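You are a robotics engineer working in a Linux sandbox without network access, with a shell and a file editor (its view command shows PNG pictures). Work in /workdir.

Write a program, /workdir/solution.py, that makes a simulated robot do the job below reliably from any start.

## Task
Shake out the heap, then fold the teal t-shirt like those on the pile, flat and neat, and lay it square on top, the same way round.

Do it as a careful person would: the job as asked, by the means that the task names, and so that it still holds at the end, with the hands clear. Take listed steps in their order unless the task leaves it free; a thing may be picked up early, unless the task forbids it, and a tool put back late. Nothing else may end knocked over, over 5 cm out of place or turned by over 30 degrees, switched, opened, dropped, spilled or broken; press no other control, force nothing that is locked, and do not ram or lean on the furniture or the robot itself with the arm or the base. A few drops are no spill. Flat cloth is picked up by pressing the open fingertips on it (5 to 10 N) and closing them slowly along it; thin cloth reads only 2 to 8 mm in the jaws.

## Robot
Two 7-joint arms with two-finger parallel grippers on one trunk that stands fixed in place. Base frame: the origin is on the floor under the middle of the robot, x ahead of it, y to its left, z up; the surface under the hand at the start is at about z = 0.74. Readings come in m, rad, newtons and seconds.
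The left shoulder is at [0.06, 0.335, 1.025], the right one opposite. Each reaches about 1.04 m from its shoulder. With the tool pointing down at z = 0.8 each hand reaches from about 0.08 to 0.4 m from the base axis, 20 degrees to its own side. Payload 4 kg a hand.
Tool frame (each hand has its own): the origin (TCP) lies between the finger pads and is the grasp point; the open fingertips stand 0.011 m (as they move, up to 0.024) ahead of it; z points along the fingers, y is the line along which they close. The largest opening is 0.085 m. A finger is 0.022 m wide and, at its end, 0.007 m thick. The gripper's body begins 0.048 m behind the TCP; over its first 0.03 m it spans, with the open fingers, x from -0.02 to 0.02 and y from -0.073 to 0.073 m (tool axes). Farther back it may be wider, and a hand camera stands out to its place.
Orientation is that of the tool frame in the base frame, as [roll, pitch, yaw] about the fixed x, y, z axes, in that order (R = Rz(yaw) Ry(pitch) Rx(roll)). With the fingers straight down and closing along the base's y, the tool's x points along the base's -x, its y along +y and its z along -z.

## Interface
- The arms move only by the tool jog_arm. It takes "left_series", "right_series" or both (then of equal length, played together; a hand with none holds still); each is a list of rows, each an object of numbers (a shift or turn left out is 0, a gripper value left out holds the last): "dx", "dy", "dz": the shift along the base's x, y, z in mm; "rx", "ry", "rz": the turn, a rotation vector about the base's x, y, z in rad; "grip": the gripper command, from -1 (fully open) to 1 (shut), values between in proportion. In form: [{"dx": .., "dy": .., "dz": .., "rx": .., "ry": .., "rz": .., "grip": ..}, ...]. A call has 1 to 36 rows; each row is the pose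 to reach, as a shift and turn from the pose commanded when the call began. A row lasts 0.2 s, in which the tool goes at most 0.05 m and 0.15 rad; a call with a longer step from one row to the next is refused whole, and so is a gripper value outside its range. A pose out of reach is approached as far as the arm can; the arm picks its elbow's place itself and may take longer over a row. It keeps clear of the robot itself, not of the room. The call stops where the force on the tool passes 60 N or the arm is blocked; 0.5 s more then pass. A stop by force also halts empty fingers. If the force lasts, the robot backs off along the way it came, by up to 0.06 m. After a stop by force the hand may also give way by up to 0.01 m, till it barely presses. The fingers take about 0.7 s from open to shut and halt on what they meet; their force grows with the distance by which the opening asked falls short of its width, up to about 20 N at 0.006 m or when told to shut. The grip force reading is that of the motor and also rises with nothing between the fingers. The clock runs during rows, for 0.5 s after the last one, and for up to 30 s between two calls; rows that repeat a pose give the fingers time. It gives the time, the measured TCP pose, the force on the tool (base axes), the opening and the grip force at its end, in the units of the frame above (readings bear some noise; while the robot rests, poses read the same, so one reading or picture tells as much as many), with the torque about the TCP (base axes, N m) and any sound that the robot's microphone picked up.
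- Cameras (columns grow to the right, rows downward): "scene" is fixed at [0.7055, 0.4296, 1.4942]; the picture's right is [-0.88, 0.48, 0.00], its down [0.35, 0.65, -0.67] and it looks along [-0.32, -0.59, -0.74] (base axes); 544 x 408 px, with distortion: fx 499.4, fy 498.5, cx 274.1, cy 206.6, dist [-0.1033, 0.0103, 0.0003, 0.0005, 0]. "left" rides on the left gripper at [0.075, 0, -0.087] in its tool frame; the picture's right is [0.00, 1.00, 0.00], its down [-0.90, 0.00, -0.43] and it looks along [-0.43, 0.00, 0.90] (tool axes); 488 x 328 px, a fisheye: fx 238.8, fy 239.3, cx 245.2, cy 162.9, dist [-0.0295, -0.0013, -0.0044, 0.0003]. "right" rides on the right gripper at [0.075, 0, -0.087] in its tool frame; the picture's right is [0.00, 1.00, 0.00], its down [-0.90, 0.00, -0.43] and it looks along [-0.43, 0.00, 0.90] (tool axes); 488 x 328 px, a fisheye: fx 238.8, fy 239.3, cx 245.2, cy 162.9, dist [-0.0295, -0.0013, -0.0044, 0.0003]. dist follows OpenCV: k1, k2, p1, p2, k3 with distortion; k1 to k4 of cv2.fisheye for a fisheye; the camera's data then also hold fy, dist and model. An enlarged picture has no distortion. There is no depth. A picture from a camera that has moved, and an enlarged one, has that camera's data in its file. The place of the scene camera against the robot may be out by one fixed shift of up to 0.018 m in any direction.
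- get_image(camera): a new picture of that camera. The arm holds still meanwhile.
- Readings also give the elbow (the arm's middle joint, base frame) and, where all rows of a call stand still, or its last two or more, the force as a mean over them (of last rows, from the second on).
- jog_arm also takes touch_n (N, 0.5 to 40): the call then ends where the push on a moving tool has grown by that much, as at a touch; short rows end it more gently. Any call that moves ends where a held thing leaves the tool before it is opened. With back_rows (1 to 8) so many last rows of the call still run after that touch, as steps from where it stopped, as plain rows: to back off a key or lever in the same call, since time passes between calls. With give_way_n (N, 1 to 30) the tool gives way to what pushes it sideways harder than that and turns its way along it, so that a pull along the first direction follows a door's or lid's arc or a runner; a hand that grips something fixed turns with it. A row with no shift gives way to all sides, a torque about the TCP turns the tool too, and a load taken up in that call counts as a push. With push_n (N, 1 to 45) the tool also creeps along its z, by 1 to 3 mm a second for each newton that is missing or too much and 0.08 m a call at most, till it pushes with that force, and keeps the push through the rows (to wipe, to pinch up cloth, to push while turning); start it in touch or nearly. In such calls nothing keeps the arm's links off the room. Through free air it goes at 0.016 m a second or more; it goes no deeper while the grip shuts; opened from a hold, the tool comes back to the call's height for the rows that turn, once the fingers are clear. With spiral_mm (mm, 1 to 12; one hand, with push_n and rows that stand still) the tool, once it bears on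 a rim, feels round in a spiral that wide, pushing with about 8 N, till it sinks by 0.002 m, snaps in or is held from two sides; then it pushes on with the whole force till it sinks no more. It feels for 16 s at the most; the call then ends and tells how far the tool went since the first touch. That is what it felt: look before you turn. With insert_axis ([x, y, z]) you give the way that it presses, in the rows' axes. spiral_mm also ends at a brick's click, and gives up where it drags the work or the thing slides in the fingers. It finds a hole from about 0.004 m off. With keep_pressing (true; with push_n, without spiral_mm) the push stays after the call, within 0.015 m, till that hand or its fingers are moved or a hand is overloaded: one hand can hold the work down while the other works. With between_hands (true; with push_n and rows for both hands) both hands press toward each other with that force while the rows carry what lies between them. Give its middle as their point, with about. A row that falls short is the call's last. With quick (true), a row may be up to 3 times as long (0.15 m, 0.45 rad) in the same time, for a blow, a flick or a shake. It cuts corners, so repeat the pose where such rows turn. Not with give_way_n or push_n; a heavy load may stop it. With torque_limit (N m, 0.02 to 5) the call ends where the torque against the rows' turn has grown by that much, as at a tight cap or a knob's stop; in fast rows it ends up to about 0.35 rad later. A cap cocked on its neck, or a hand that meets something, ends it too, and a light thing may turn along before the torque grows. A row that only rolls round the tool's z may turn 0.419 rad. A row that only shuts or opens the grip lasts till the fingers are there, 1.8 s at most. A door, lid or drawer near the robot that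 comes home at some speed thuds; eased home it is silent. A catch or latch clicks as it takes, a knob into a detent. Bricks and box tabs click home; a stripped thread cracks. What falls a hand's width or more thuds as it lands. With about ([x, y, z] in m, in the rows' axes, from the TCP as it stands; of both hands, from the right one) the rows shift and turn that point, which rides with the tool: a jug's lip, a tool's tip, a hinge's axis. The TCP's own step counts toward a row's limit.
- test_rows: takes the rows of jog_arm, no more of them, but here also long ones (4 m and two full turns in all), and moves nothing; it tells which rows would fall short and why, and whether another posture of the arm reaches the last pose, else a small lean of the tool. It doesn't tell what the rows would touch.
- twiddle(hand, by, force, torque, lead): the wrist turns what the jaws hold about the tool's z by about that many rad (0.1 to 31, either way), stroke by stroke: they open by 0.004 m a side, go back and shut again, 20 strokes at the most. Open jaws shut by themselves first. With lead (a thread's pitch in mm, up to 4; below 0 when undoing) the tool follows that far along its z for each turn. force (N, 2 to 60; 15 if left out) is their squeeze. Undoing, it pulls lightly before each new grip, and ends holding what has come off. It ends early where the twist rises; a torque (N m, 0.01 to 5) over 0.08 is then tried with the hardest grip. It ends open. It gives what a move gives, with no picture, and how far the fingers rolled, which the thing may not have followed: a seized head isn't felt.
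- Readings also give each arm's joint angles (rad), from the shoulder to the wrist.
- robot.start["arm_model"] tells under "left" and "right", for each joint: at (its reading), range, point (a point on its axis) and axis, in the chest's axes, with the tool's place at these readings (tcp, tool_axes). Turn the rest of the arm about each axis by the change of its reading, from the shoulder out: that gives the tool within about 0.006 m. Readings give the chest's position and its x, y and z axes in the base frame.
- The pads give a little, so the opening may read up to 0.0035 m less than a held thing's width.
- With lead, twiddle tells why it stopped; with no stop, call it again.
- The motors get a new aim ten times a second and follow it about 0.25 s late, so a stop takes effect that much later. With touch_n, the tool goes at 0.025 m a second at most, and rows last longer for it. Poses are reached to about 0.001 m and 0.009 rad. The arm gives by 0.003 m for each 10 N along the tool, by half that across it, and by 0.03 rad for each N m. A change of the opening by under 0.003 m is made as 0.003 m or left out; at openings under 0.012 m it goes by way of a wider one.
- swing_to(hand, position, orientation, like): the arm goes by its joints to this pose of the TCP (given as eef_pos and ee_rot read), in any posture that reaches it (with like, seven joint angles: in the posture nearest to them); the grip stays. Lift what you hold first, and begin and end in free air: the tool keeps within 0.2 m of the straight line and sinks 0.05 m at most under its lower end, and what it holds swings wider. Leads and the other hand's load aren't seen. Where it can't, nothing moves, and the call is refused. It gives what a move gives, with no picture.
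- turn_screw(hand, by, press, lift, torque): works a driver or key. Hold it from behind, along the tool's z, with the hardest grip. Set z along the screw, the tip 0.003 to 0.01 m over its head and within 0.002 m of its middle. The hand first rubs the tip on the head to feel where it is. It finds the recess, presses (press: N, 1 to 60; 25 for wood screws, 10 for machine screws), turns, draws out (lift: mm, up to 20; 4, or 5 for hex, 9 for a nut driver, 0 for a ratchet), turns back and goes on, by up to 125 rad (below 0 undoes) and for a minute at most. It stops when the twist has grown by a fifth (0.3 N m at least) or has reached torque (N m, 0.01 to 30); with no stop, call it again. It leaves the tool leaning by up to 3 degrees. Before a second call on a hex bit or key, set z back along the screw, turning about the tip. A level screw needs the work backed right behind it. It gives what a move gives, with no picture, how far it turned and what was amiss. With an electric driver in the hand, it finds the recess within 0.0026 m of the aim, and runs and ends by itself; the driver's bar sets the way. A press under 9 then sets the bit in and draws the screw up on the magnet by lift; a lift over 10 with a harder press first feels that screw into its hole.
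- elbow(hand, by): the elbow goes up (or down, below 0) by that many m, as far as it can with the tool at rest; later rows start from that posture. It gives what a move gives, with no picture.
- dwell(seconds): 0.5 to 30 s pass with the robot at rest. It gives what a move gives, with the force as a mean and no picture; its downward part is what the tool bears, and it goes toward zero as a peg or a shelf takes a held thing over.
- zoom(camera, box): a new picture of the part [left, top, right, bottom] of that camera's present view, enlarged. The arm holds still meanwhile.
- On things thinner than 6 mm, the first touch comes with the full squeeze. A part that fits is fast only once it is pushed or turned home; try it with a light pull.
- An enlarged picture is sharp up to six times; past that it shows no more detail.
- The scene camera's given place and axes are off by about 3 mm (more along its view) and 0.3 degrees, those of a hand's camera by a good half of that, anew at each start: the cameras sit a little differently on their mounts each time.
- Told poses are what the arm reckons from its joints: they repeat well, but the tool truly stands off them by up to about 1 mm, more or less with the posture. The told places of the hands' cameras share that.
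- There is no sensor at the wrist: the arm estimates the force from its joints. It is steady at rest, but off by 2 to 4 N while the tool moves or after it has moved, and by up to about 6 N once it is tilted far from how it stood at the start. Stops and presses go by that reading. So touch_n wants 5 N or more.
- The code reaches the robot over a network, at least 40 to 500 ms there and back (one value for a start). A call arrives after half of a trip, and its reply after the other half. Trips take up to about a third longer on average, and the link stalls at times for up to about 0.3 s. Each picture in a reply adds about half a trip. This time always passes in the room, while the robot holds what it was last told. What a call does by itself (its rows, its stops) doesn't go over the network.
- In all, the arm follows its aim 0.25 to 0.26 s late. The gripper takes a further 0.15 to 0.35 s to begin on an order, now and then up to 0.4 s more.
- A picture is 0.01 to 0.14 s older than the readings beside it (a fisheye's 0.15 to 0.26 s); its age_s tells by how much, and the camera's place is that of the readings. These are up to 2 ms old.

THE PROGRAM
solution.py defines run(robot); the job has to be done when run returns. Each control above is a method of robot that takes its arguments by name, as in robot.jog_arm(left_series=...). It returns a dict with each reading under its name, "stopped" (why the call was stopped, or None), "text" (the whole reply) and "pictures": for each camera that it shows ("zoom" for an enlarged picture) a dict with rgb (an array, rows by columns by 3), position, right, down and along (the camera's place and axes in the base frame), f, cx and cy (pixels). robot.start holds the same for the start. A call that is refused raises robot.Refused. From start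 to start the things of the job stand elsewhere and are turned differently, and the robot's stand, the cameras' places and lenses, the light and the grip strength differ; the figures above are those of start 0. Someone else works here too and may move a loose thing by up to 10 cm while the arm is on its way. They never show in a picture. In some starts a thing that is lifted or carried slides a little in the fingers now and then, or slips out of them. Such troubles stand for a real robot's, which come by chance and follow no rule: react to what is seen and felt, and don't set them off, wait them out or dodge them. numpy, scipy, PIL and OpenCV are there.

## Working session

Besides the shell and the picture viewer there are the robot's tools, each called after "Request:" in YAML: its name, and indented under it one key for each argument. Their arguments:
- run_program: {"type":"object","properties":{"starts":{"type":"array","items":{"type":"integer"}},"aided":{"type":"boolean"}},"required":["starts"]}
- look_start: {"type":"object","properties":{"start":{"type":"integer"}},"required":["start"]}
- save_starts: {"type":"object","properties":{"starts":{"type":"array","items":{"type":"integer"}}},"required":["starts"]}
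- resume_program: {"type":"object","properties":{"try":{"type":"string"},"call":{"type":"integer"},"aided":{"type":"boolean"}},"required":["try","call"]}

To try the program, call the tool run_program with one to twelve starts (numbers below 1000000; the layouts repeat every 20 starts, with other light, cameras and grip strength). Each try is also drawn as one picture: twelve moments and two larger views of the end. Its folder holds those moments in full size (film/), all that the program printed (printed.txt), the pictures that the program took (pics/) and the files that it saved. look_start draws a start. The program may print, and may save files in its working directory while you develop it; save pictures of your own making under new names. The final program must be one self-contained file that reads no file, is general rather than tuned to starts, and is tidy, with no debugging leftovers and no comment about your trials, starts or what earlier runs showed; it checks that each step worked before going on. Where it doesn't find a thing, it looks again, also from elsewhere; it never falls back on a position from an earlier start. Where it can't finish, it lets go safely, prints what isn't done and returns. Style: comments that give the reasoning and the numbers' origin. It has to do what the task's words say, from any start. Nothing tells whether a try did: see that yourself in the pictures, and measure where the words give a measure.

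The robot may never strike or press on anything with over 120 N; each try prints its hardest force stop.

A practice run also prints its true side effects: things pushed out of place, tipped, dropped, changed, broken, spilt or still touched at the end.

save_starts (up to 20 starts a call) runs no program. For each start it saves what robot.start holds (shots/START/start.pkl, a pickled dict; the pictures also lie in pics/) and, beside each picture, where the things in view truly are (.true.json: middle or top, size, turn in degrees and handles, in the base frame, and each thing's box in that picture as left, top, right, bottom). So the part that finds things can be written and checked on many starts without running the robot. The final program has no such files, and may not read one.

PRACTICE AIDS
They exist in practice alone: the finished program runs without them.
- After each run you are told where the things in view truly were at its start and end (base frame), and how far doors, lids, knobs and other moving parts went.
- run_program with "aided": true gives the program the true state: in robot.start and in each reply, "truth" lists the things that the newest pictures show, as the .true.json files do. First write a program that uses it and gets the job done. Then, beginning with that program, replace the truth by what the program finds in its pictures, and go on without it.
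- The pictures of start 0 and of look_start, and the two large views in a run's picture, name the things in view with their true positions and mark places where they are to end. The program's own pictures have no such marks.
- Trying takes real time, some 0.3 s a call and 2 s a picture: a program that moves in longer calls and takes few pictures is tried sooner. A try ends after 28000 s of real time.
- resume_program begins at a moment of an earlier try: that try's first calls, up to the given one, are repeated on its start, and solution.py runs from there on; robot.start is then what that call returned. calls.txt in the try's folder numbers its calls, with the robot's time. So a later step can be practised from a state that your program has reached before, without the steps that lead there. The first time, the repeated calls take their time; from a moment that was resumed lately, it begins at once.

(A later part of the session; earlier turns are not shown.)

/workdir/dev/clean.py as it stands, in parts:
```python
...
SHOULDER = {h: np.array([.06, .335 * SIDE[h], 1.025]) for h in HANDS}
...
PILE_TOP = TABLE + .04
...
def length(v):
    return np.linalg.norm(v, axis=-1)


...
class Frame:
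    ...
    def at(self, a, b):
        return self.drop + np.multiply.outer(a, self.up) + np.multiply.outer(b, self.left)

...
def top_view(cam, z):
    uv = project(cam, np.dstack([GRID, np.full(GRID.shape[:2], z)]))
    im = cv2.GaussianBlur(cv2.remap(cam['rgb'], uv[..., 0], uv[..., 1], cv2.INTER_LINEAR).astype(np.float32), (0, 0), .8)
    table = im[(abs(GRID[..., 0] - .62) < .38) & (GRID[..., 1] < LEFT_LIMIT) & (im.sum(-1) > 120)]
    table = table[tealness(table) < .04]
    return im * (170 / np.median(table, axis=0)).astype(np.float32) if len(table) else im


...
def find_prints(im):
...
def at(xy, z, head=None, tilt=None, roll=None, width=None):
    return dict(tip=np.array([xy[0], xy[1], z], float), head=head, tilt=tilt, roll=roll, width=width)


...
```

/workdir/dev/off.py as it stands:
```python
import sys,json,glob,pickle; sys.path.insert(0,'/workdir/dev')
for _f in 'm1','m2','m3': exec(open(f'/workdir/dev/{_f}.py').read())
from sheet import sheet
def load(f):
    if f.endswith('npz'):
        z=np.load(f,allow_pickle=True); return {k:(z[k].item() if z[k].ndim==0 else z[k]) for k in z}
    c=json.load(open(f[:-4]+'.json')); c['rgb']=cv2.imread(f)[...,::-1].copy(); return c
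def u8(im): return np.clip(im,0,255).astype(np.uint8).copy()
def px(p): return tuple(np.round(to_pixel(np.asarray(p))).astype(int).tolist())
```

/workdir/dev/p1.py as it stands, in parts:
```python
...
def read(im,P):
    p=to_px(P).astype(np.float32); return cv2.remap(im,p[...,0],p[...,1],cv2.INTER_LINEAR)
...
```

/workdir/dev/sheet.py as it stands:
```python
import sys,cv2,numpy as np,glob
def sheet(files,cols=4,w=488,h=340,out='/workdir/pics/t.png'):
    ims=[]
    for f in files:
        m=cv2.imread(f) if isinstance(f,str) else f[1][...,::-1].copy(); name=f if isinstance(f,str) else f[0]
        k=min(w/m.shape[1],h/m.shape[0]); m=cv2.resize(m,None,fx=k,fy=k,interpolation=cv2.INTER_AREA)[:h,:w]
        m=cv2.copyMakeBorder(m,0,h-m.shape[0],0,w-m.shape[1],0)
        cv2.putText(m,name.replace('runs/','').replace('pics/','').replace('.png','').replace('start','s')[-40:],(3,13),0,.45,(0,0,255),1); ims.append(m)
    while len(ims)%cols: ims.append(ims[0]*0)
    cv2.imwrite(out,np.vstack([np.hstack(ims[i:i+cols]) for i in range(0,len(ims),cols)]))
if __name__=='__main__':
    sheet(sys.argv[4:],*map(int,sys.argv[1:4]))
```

```bash
cd /workdir; for d in 012 013 014; do ls runs/${d}_start10 | tr '\n' ' '; echo; done; sed -n 1,80p dev/e10.py | cut -c1-260
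```

```text
calls.txt film film.png look009.png pic002.npz pic007.npz pic008.npz pics printed.txt solution.py truth002.json truth007.json truth008.json 
calls.txt film film.png look004.png look014.png look024.png look034.png look049.png pic002.npz pic003.npz pic007.npz pic012.npz pic013.npz pic017.npz pic022.npz pic023.npz pic027.npz pic032.npz pic033.npz pic037.npz pic039.npz pic041.npz pic042.npz pic047.npz pic048.npz pics printed.txt solution.py truth002.json truth003.json truth007.json truth012.json truth013.json truth017.json truth022.json truth023.json truth027.json truth032.json truth033.json truth037.json truth039.json truth041.json truth042.json truth047.json truth048.json 
calls.txt film film.png look006.png look018.png look033.png look042.png look051.png look063.png pic004.npz pic005.npz pic011.npz pic016.npz pic017.npz pic023.npz pic025.npz pic031.npz pic032.npz pic040.npz pic041.npz pic049.npz pic050.npz pic056.npz pic061.npz pic062.npz pics printed.txt solution.py truth004.json truth005.json truth011.json truth016.json truth017.json truth023.json truth025.json truth031.json truth032.json truth040.json truth041.json truth049.json truth050.json truth056.json truth061.json truth062.json 
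    def shake(s,d,y): return [dict(pair(.82+dx,1.45+dz,d,y,tilt=80),step=.14) for dx,dz in [(-.06,.03),(.05,-.03),(-.06,.03),(.03,0)]]
    def lay_away(s,d,y=-.085):
        g=s.g
        g.fast(*s.shake(d,y),dict(pair(.4,1.43,d,y,72,58),step=.065),dict(pair(.28,1.42,d,y,72,64),n=7),dict(n=4),tag='carry'); g.pic('scene')
        end={h:at([.95,y+SIDE[h]*d/2],TZ+.012,-8*SIDE[h],40) for h in HANDS}
        g.fast(dict(pair(.35,1.37,d,y,70,60),step=.03),dict(pair(.62,1.1,d,y,50,42),step=.055),dict({h:dict(v,P=v['P']+[-.06,0,.06]) for h,v in end.items()},step=.055),dict(end,step=.03),*g.unpinch(),tag='lay')
        return s.look(g.up(.08),pair(.8,1.,.45,y,40,10))
    def frame(s):
        T=s.truth(); s.o=T[:2].mean(0); s.u=norm(T[4]-s.o); s.len=np.linalg.norm(T[4]-s.o)+.016; s.hem=sorted(T[:2],key=lambda p:-p[1])
        print('frame',s.o.round(3),s.u.round(3),round(s.len,3))
    def side_fold(s,side,m,W=.14):
        g=s.g; near=OTHER[side]; out=-across(s.u)*SIDE[side]; c=outline(m); c=c[c[:,1]<.185]; a,b=(c-s.o)@s.u,(c-s.o)@out
        hem=c[np.argmax(b-a-(a>.15))]-out*.016+s.u*.012
        cuff=c[np.argmax(b+.35*a-(a<.4))]-out*.016-s.u*.014
        sp={side:hem,near:cuff}
        r={h:(sp[h]-s.o)@out-W for h in HANDS}; print('flap',r)
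        s.mark(sp.values()); hd=80*SIDE[side]; t0,t1={L:(45,58),R:(15,42)}[near]
        via={side:at([.7,sp[side][1]+.05*SIDE[side]],1.15,0,50),near:at([.42,-.08-.1*SIDE[side]],.98,60*SIDE[side],45)}
        g.pinch({side:(hem,radial(side,hem),25),near:(cuff,hd,t0)},w=.03,via=[via])
        legs=[{h:at(sp[h]-out*r[h]*u+s.u*(.003 if h==near else -.003),TZ+.012+v*r[h],None,None if h==side else t0+t*(t1-t0)) for h in HANDS} for u,v,t in[(.05,.2,0),(.85,.95,.6),(1.15,.85,.7),(1.9,.12,1),(1.95,0,1)]]
        g.go(*legs[:2],step=.03,tag='raise'); g.pic('scene')
        g.go(*legs[2:],*g.unpinch(w=.025),step=.025,tag='fold')
        return s.look(g.up(.06),via)
    def strip(s,m):
        v=across(s.u); P=points(m)-s.o; a,b=P@s.u,P@v
        for t in np.arange(.03,.68,.1):
            bb=b[abs(a-t)<.01]
            if len(bb): print('  t %.2f: %.3f..%.3f'%(t,bb.min(),bb.max()),end='')
        print(' len',a.min().round(3),a.max().round(3)); return v,a,b
    def half(s,m):
        g=s.g; v,a,b=s.strip(m); bb=b[abs(a-.04)<.015]; sp={}; to={}
        for h,e in((L,bb.min()+.028),(R,bb.max()-.028)):
            t=a[abs(b-e)<.008].min()+.009; sp[h]=s.o+s.u*t+v*e; to[h]=s.o+s.u*(a.max()-.04)+v*e
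        s.mark(sp.values()); hd={L:-15,R:10}
        g.pinch({h:(sp[h],hd[h],30) for h in HANDS},w=.03,z=TZ+.001,via=[{h:at(sp[h]+s.u*.1-v*.03*SIDE[h],1.05,hd[h],50) for h in HANDS}])
        leg=lambda k,z,t:{h:at(sp[h]+k*(to[h]-sp[h]),TZ+z,None,t) for h in HANDS}
        g.go(leg(.03,.04,None),leg(.42,.26,45),leg(.6,.24,40),step=.035,tag='raise'); g.pic('scene')
        g.go(leg(.95,.05,20),leg(1,.025,15),*g.unpinch(w=.03),step=.025,tag='half')
        return s.look(g.up(.06),pair(.42,1.,.4,-.08,15))
    def transfer(s,m):
        g=s.g; v,a,b=s.strip(m); top=a.max(); bb=b[abs(a-top+.07)<.015]; mid=(bb.min()+bb.max())/2; e=np.ptp(bb)/2-.024; n=top-.05-a.min()
        sp={h:s.o+s.u*(top-.05)+v*(mid-e*SIDE[h]) for h in HANDS}; s.mark(sp.values()); hd={L:-55,R:0}
        g.pinch({L:(sp[L],hd[L],25),R:(sp[R],hd[R],15)},w=.045,z=TZ+.002,via=[{h:at(sp[h]-v*.04*SIDE[h],1.0,hd[h],15) for h in HANDS}])
        leg=lambda c,u,z,tl=None,hd={},**k:dict({h:at(c+across(u)*e*SIDE[h],z,hd.get(h),tl) for h in HANDS},**k)
        c=(sp[L]+sp[R])/2; u=-s.u; p=s.pile; z0=TZ+.04; c0=p.mid-p.up*.16; c1=c0+p.up*(n-.012)
        g.go(leg(c+u*.01,u,TZ+.05),leg(c+u*n*.8,u,TZ+n,10),leg(c+u*n*.8,u,z0+n+.04,10),step=.03,tag='lift'); g.pic('scene')
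        g.go(leg(c0,p.up,z0+n+.04,10,{L:-78,R:-25}),dict(n=4),tag='carry',step=.035); g.pic('scene')
        g.go(leg(c0+p.up*.01,p.up,z0+n-.01,10),leg(c1-p.up*.03,p.up,z0+.07,0,{L:-60,R:-10}),leg(c1,p.up,z0+.04,0),step=.025,tag='place'); g.pic('scene'); g.pic(R)
        g.go(*g.unpinch(w=.025),{h:at(g.pos(h)[:2]+p.up*{L:.01,R:.06}[h],z0+.035) for h in HANDS},step=.015,tag='release')
        s.box=[290,60,450,220]
        return s.look(g.up(.08),{L:at([.5,0],1.1,-40,40),R:at([.5,-.55],1.1,-20,30)})
def run(robot):
    j=Job(Rig(robot)); g=j.g; g.strict=False
    m=j.look(); j.frame()
    m=j.side_fold(R,m); j.strip(m); m=j.side_fold(L,m); m=j.half(m); j.transfer(m)
```

View /workdir/runs/013_start10/film.png

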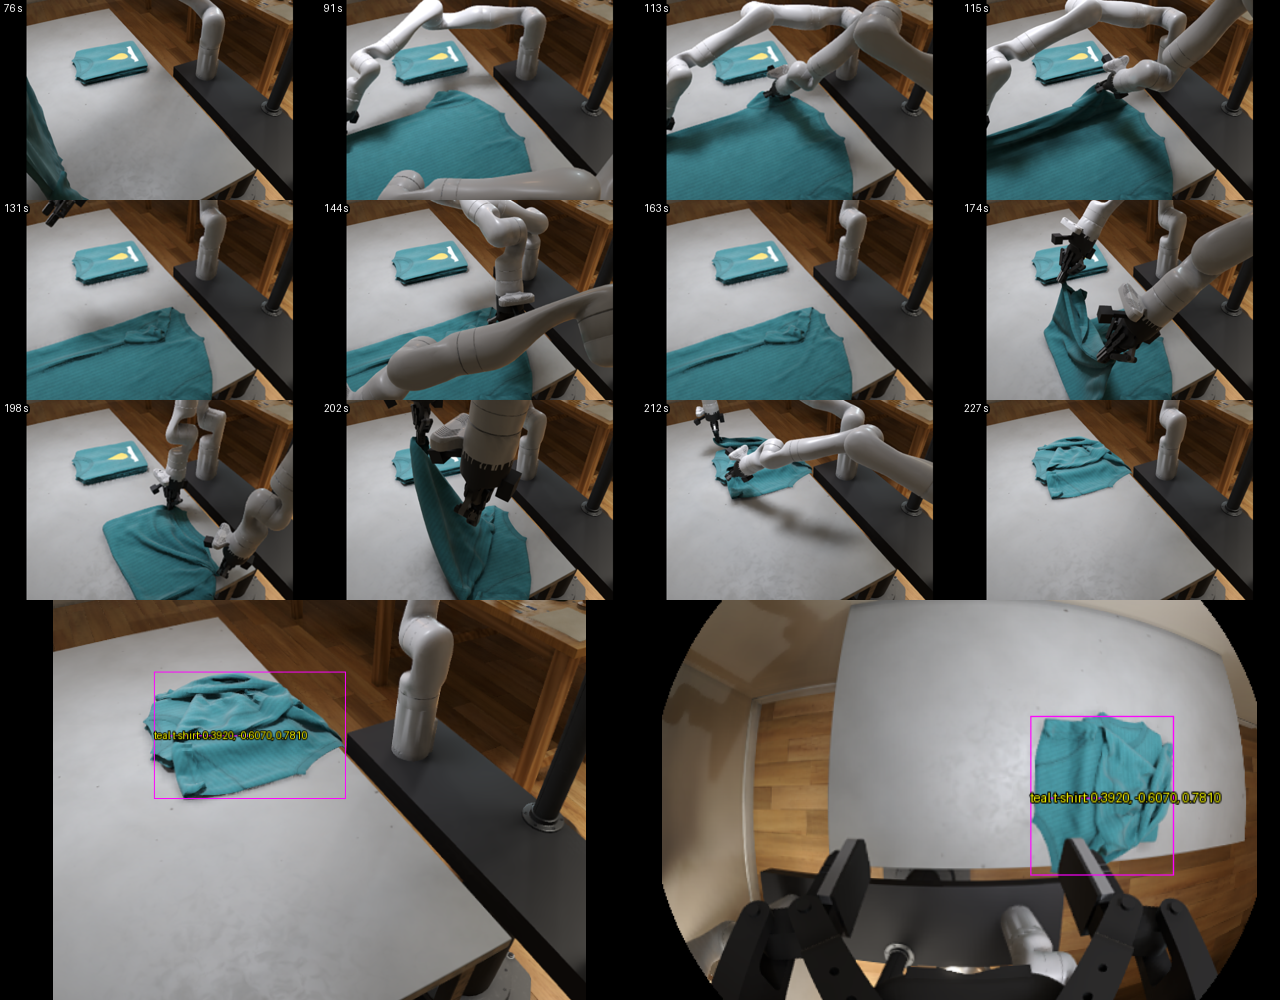

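```bash
cd /workdir; python3 dev/sheet.py 6 250 250 runs/014_start10/look*.png runs/013_start10/look*.png; sed -n '/^class Job/,$p' dev/e11.py | tail -48 | cut -c1-240; grep -o " w[0-9]* .*pinch.*\|^[0-9]* pinch.*" runs/014_start10/printed.txt | cut -c1-160 | head -20
```

```text
9 pinch(12) t=123/95  l[519,144,743,-90,0] w2 F3 q-0.0 s33 r[519,-255,744,90,0] w6 F2 q-0.3 s34
21 pinch(12) t=162/289  l[364,-205,745,3,0] w2 F5 q0.8 s33 r[627,-187,746,3,0] w7 F5 q-0.2 s59
35 pinch(12) t=198/486  l[360,140,1350,0,28] w85 F1 q-0.3 s26 r[306,-551,783,-6,0] w2 F2 q-1.4 s32
44 pinch(12) t=223/622  l[360,140,1350,0,28] w85 F1 q-0.3 s25 r[562,-685,788,-6,0] w8 F7 q-0.9 s32
54 pinch(12) t=265/906  l[302,-560,791,-80,42] w2 F1 q1.1 s33 r[563,-575,785,-5,0] w7 F3 q-0.8 s32
```

View /workdir/pics/t.png

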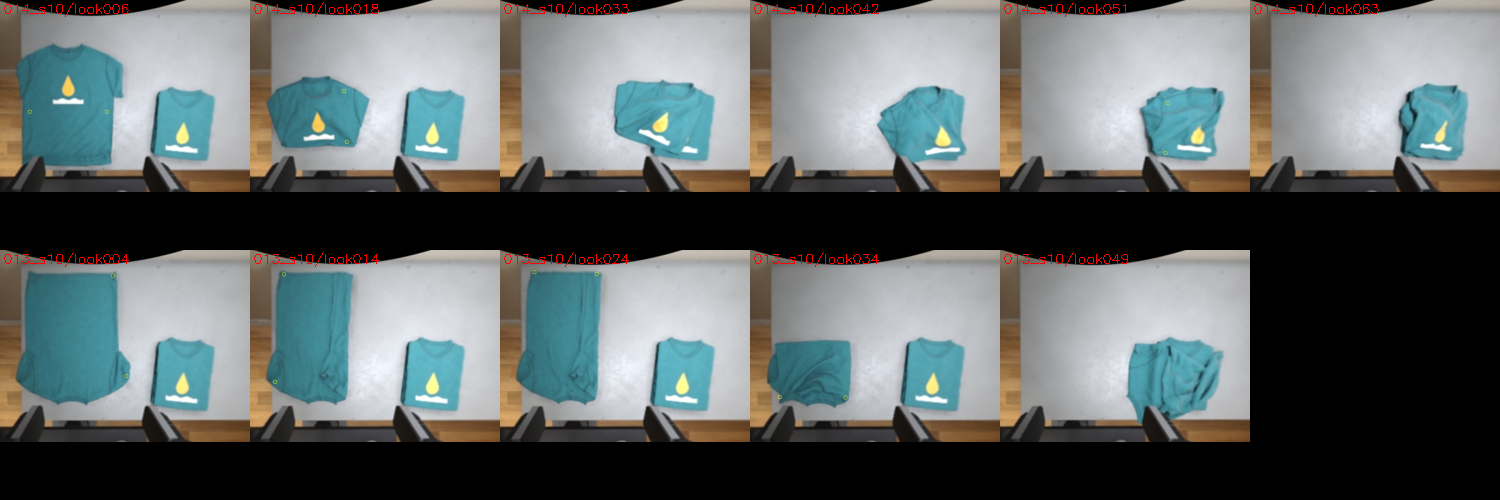

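View /workdir/runs/014_start10/film.png

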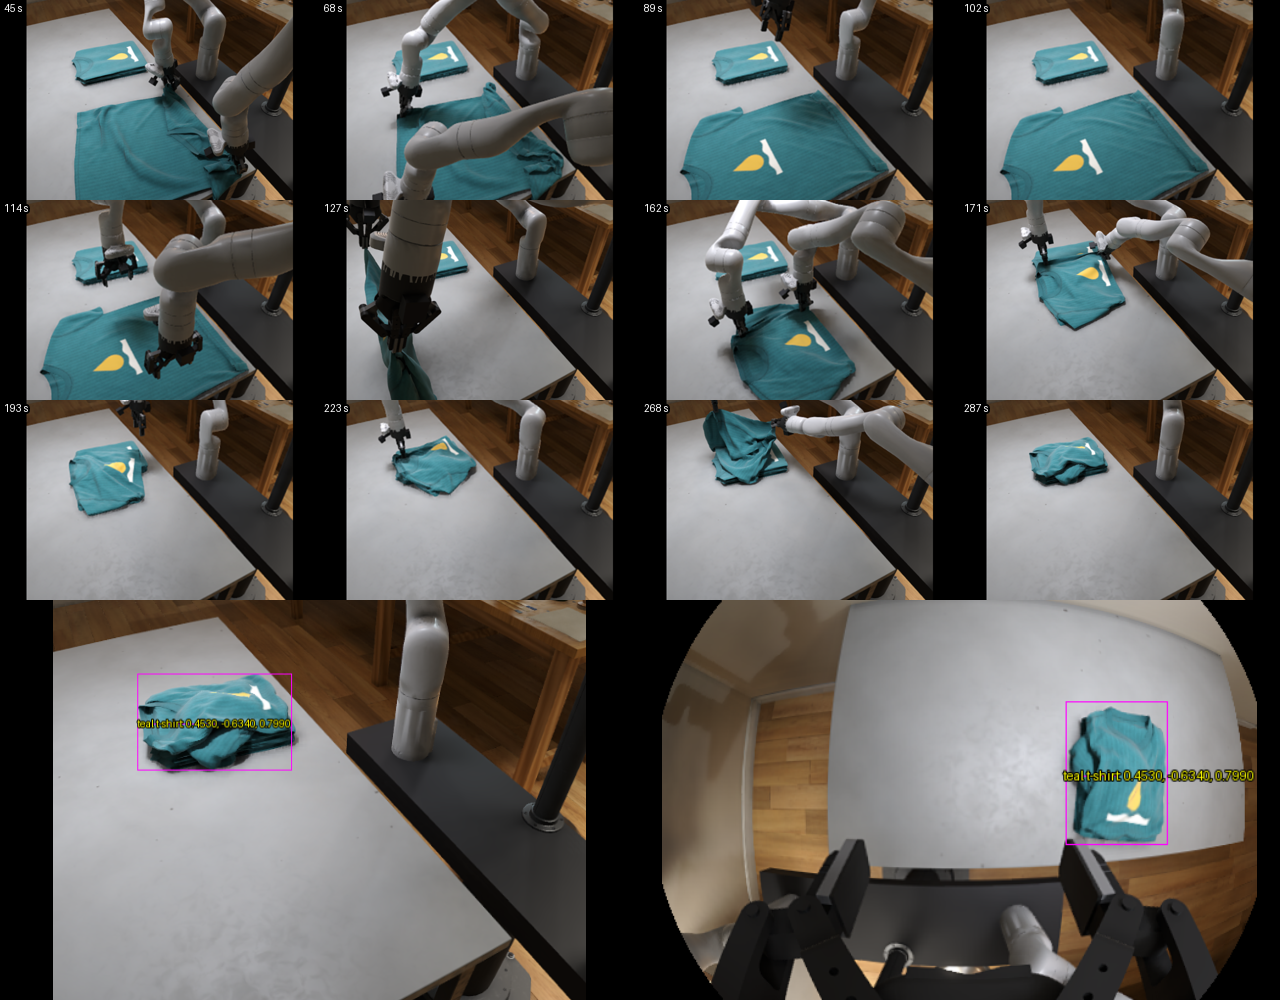

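```bash
cd /workdir; cat > /tmp/r.py <<'E'
exec(open('/workdir/dev/off.py').read())
P={}
for s in range(20):
    for f in glob.glob(f'/workdir/shots/{s}/pics/*.true.json'):
        for t in json.load(open(f))['things']:
            if 'folded' in t['name'] and (t.get('middle') or t.get('top'))[2]>.76: P[s]=t
print(list(P)); print(P[list(P)[0]])
E
python3 /tmp/r.py; cat runs/016_start9/truth096.json; echo; cat runs/016_start9/truth064.json; echo;  cat runs/016_start9/truth051.json; grep -l "find_prints\|pile" dev/t*.py dev/p1.py; ls runs/015_start0 | head -30; ls /workdir/pics | head
```

```text
{"name": "teal t-shirt", "centre": [0.398, -0.508, 0.797], "corners": [[0.294, -0.374, 0.795], [0.283, -0.664, 0.789], [0.583, -0.674, 0.791], [0.602, -0.416, 0.786]], "top_z": 0.837, "own_corners": [[0.414, -0.337, 0.742], [0.341, -0.436, 0.795], [0.458, -0.483, 0.781], [0.491, -0.474, 0.784]], "lies_open": 0.29, "neck": [0.594, -0.532, 0.781]}
{"name": "teal t-shirt", "centre": [0.446, -0.109, 0.746], "corners": [[0.272, -0.343, 0.758], [0.501, -0.393, 0.748], [0.614, 0.122, 0.749], [0.318, 0.145, 0.757]], "top_z": 0.783, "own_corners": [[0.614, 0.112, 0.742], [0.549, -0.323, 0.742], [0.441, -0.369, 0.743], [0.532, 0.216, 0.727]], "lies_open": 0.52, "neck": [0.623, -0.14, 0.742]}
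{"name": "teal t-shirt", "centre": [0.555, -0.102, 0.746], "corners": [[0.248, 0.133, 0.755], [0.243, -0.328, 0.751], [0.773, -0.361, 0.756], [0.747, 0.188, 0.761]], "top_z": 0.772, "own_corners": [[0.284, 0.128, 0.746], [0.285, -0.311, 0.762], [0.709, -0.339, 0.741], [0.745, 0.167, 0.749]], "lies_open": 0.84, "neck": [0.855, -0.102, 0.742]}dev/t1.py
dev/t3.py
dev/p1.py
calls.txt
film
film.png
log.txt
look007.png
look011.png
look017.png
look029.png
look041.png
look053.png
look065.png
look069.png
look075.png
mask007.npz
mask011.npz
mask017.npz
mask029.npz
mask041.npz
mask053.npz
mask065.npz
mask069.npz
mask075.npz
pics
printed.txt
solution.py
truth004.json
truth005.json
truth007.json
truth011.json
truth017.json
all0.png
all1.png
o.png
o2.png
t.png
t2.pngTraceback (most recent call last):
  File "/tmp/r.py", line 6, in <module>
    if 'folded' in t['name'] and (t.get('middle') or t.get('top'))[2]>.76: P[s]=t
                                 ~~~~~~~~~~~~~~~~~~~~~~~~~~~~~~~~~^^^
TypeError: 'NoneType' object is not subscriptable
```

```bash
cd /workdir; cat dev/p1.py | head -20; python3 - <<'E'
import json,glob
for s in range(20):
    for f in sorted(glob.glob(f'/workdir/shots/{s}/pics/*.true.json')):
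        for t in json.load(open(f))['things']:
            if 'folded' in t['name']: print(s,f[-16:],t); break
        else: continue
        break
E
grep -h -o "folded t-shirt middle[^;]*" runs/*/printed.txt | head -3; ls runs/016_start9/pics/*true* 2>/dev/null | head -3
```

```text
exec(open('/workdir/dev/off.py').read())
import pickle
def unit(a): return np.array([np.cos(a),np.sin(a)])
def read(im,P):
    p=to_px(P).astype(np.float32); return cv2.remap(im,p[...,0],p[...,1],cv2.INTER_LINEAR)
def find_prints(im):
    f=cv2.GaussianBlur(im.astype(np.float32),(0,0),.8); t=tealness(im)
    yellow=(f[...,1]-f[...,2])/(f.sum(-1)+15)
    out=[]
    for m in blobs((yellow>.08)&(t<0),.0012):
        ring=ndi.binary_dilation(m,iterations=6)&~ndi.binary_dilation(m,iterations=3)
        if m.sum()*RES**2>.008 or (t[ring]>.06).mean()<.7: continue
        pale=np.clip((f[...,0]/np.median(f[ring][:,0])-1.3),0,1)*np.clip(1-t/np.median(t[ring]),0,1)
        pale=pale.astype(np.float32)
        drop=points(m).mean(0); A=rad(np.arange(0,360,3)); U=np.stack([np.cos(A),np.sin(A)],-1)[:,None]; V=U[...,::-1]*[-1,1]
        line=lambda d:read(pale,drop-U*d+V*np.linspace(-.065,.065,14)[:,None]).mean(1)
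        score=line(.07)-(line(.042)+line(.098))/2; u=U[np.argmax(score),0]
        if score.max()<.4: continue
        for _ in range(2):
            d=np.stack([GX,GY],-1)-drop; w=(pale>.5)&(abs(d@u+.07)<.025)&(abs(d@across(u))<.095)
9 0_left.true.json {'name': 'folded t-shirt', 'centre': [0.452, -0.538, 0.769], 'size': [0.286, 0.372, 0.02], 'yaw': -96.0, 'tilt': 0, 'foot_top_z': [0.76, 0.779], 'box': [-12, 61, 48, 192]}
```

```bash
cd /workdir; cat > /tmp/r.py <<'E'
exec(open('/workdir/dev/off.py').read())
P={}
for s in range(20):
    fs=sorted(glob.glob(f'/workdir/runs/01[56]_start{s}/pics/010_right.png'))+sorted(glob.glob(f'/workdir/shots/{s}/pics/000_*.png'))
    for f in fs:
        c=load(f); 
        if 'f' not in c: c['f']=c['fx']
        fr=[x for x in find_prints(top_view(c,PILE_TOP)) if x.drop[1]<-.4]
        if fr: P[s]=fr[0]; break
for s,p in P.items():
    d=lambda a,b,z:length(np.r_[p.at(a,b),PILE_TOP+z]-SHOULDER[L])
    print(s,p.at(.055,0).round(3),round(p.yaw),'far-left hang %.3f  left-ridge near %.3f  near-right %.3f hang-right %.3f'%(d(.2,.11,.33),d(-.095,.135,.03),d(-.095,-.13,.03),d(-.095,-.13,.27)))
pickle.dump({s:(p.drop,p.up) for s,p in P.items()},open('/workdir/dev/piles.pkl','wb'))
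E
python3 /tmp/r.py
```

```text
0 [ 0.453 -0.609] 4 far-left hang 0.983  left-ridge near 0.879  near-right 1.134 hang-right 1.113
1 [ 0.442 -0.64 ] 10 far-left hang 0.987  left-ridge near 0.919  near-right 1.177 hang-right 1.157
2 [ 0.428 -0.55 ] -1 far-left hang 0.937  left-ridge near 0.809  near-right 1.057 hang-right 1.035
3 [ 0.457 -0.552] 15 far-left hang 0.904  left-ridge near 0.853  near-right 1.111 hang-right 1.090
4 [ 0.444 -0.547] -2 far-left hang 0.946  left-ridge near 0.809  near-right 1.055 hang-right 1.032
5 [ 0.447 -0.536] 7 far-left hang 0.911  left-ridge near 0.816  near-right 1.071 hang-right 1.049
6 [ 0.437 -0.574] -7 far-left hang 0.980  left-ridge near 0.824  near-right 1.064 hang-right 1.042
7 [ 0.446 -0.488] -2 far-left hang 0.899  left-ridge near 0.756  near-right 1.000 hang-right 0.976
8 [ 0.463 -0.513] 17 far-left hang 0.871  left-ridge near 0.822  near-right 1.080 hang-right 1.059
9 [ 0.445 -0.536] -5 far-left hang 0.948  left-ridge near 0.794  near-right 1.034 hang-right 1.012
10 [ 0.449 -0.636] -6 far-left hang 1.036  left-ridge near 0.886  near-right 1.129 hang-right 1.109
11 [ 0.435 -0.656] 2 far-left hang 1.020  left-ridge near 0.915  near-right 1.170 hang-right 1.150
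12 [ 0.455 -0.657] -12 far-left hang 1.076  left-ridge near 0.900  near-right 1.130 hang-right 1.110
13 [ 0.422 -0.576] -3 far-left hang 0.959  left-ridge near 0.828  near-right 1.076 hang-right 1.055
14 [ 0.43  -0.627] 6 far-left hang 0.979  left-ridge near 0.896  near-right 1.153 hang-right 1.133
15 [ 0.459 -0.518] 9 far-left hang 0.897  left-ridge near 0.807  near-right 1.063 hang-right 1.041
16 [ 0.443 -0.614] 10 far-left hang 0.965  left-ridge near 0.894  near-right 1.152 hang-right 1.132
17 [ 0.456 -0.63 ] 10 far-left hang 0.985  left-ridge near 0.912  near-right 1.171 hang-right 1.151
18 [ 0.448 -0.64 ] 10 far-left hang 0.987  left-ridge near 0.922  near-right 1.181 hang-right 1.161
19 [ 0.428 -0.629] 4 far-left hang 0.987  left-ridge near 0.892  near-right 1.148 hang-right 1.128
```

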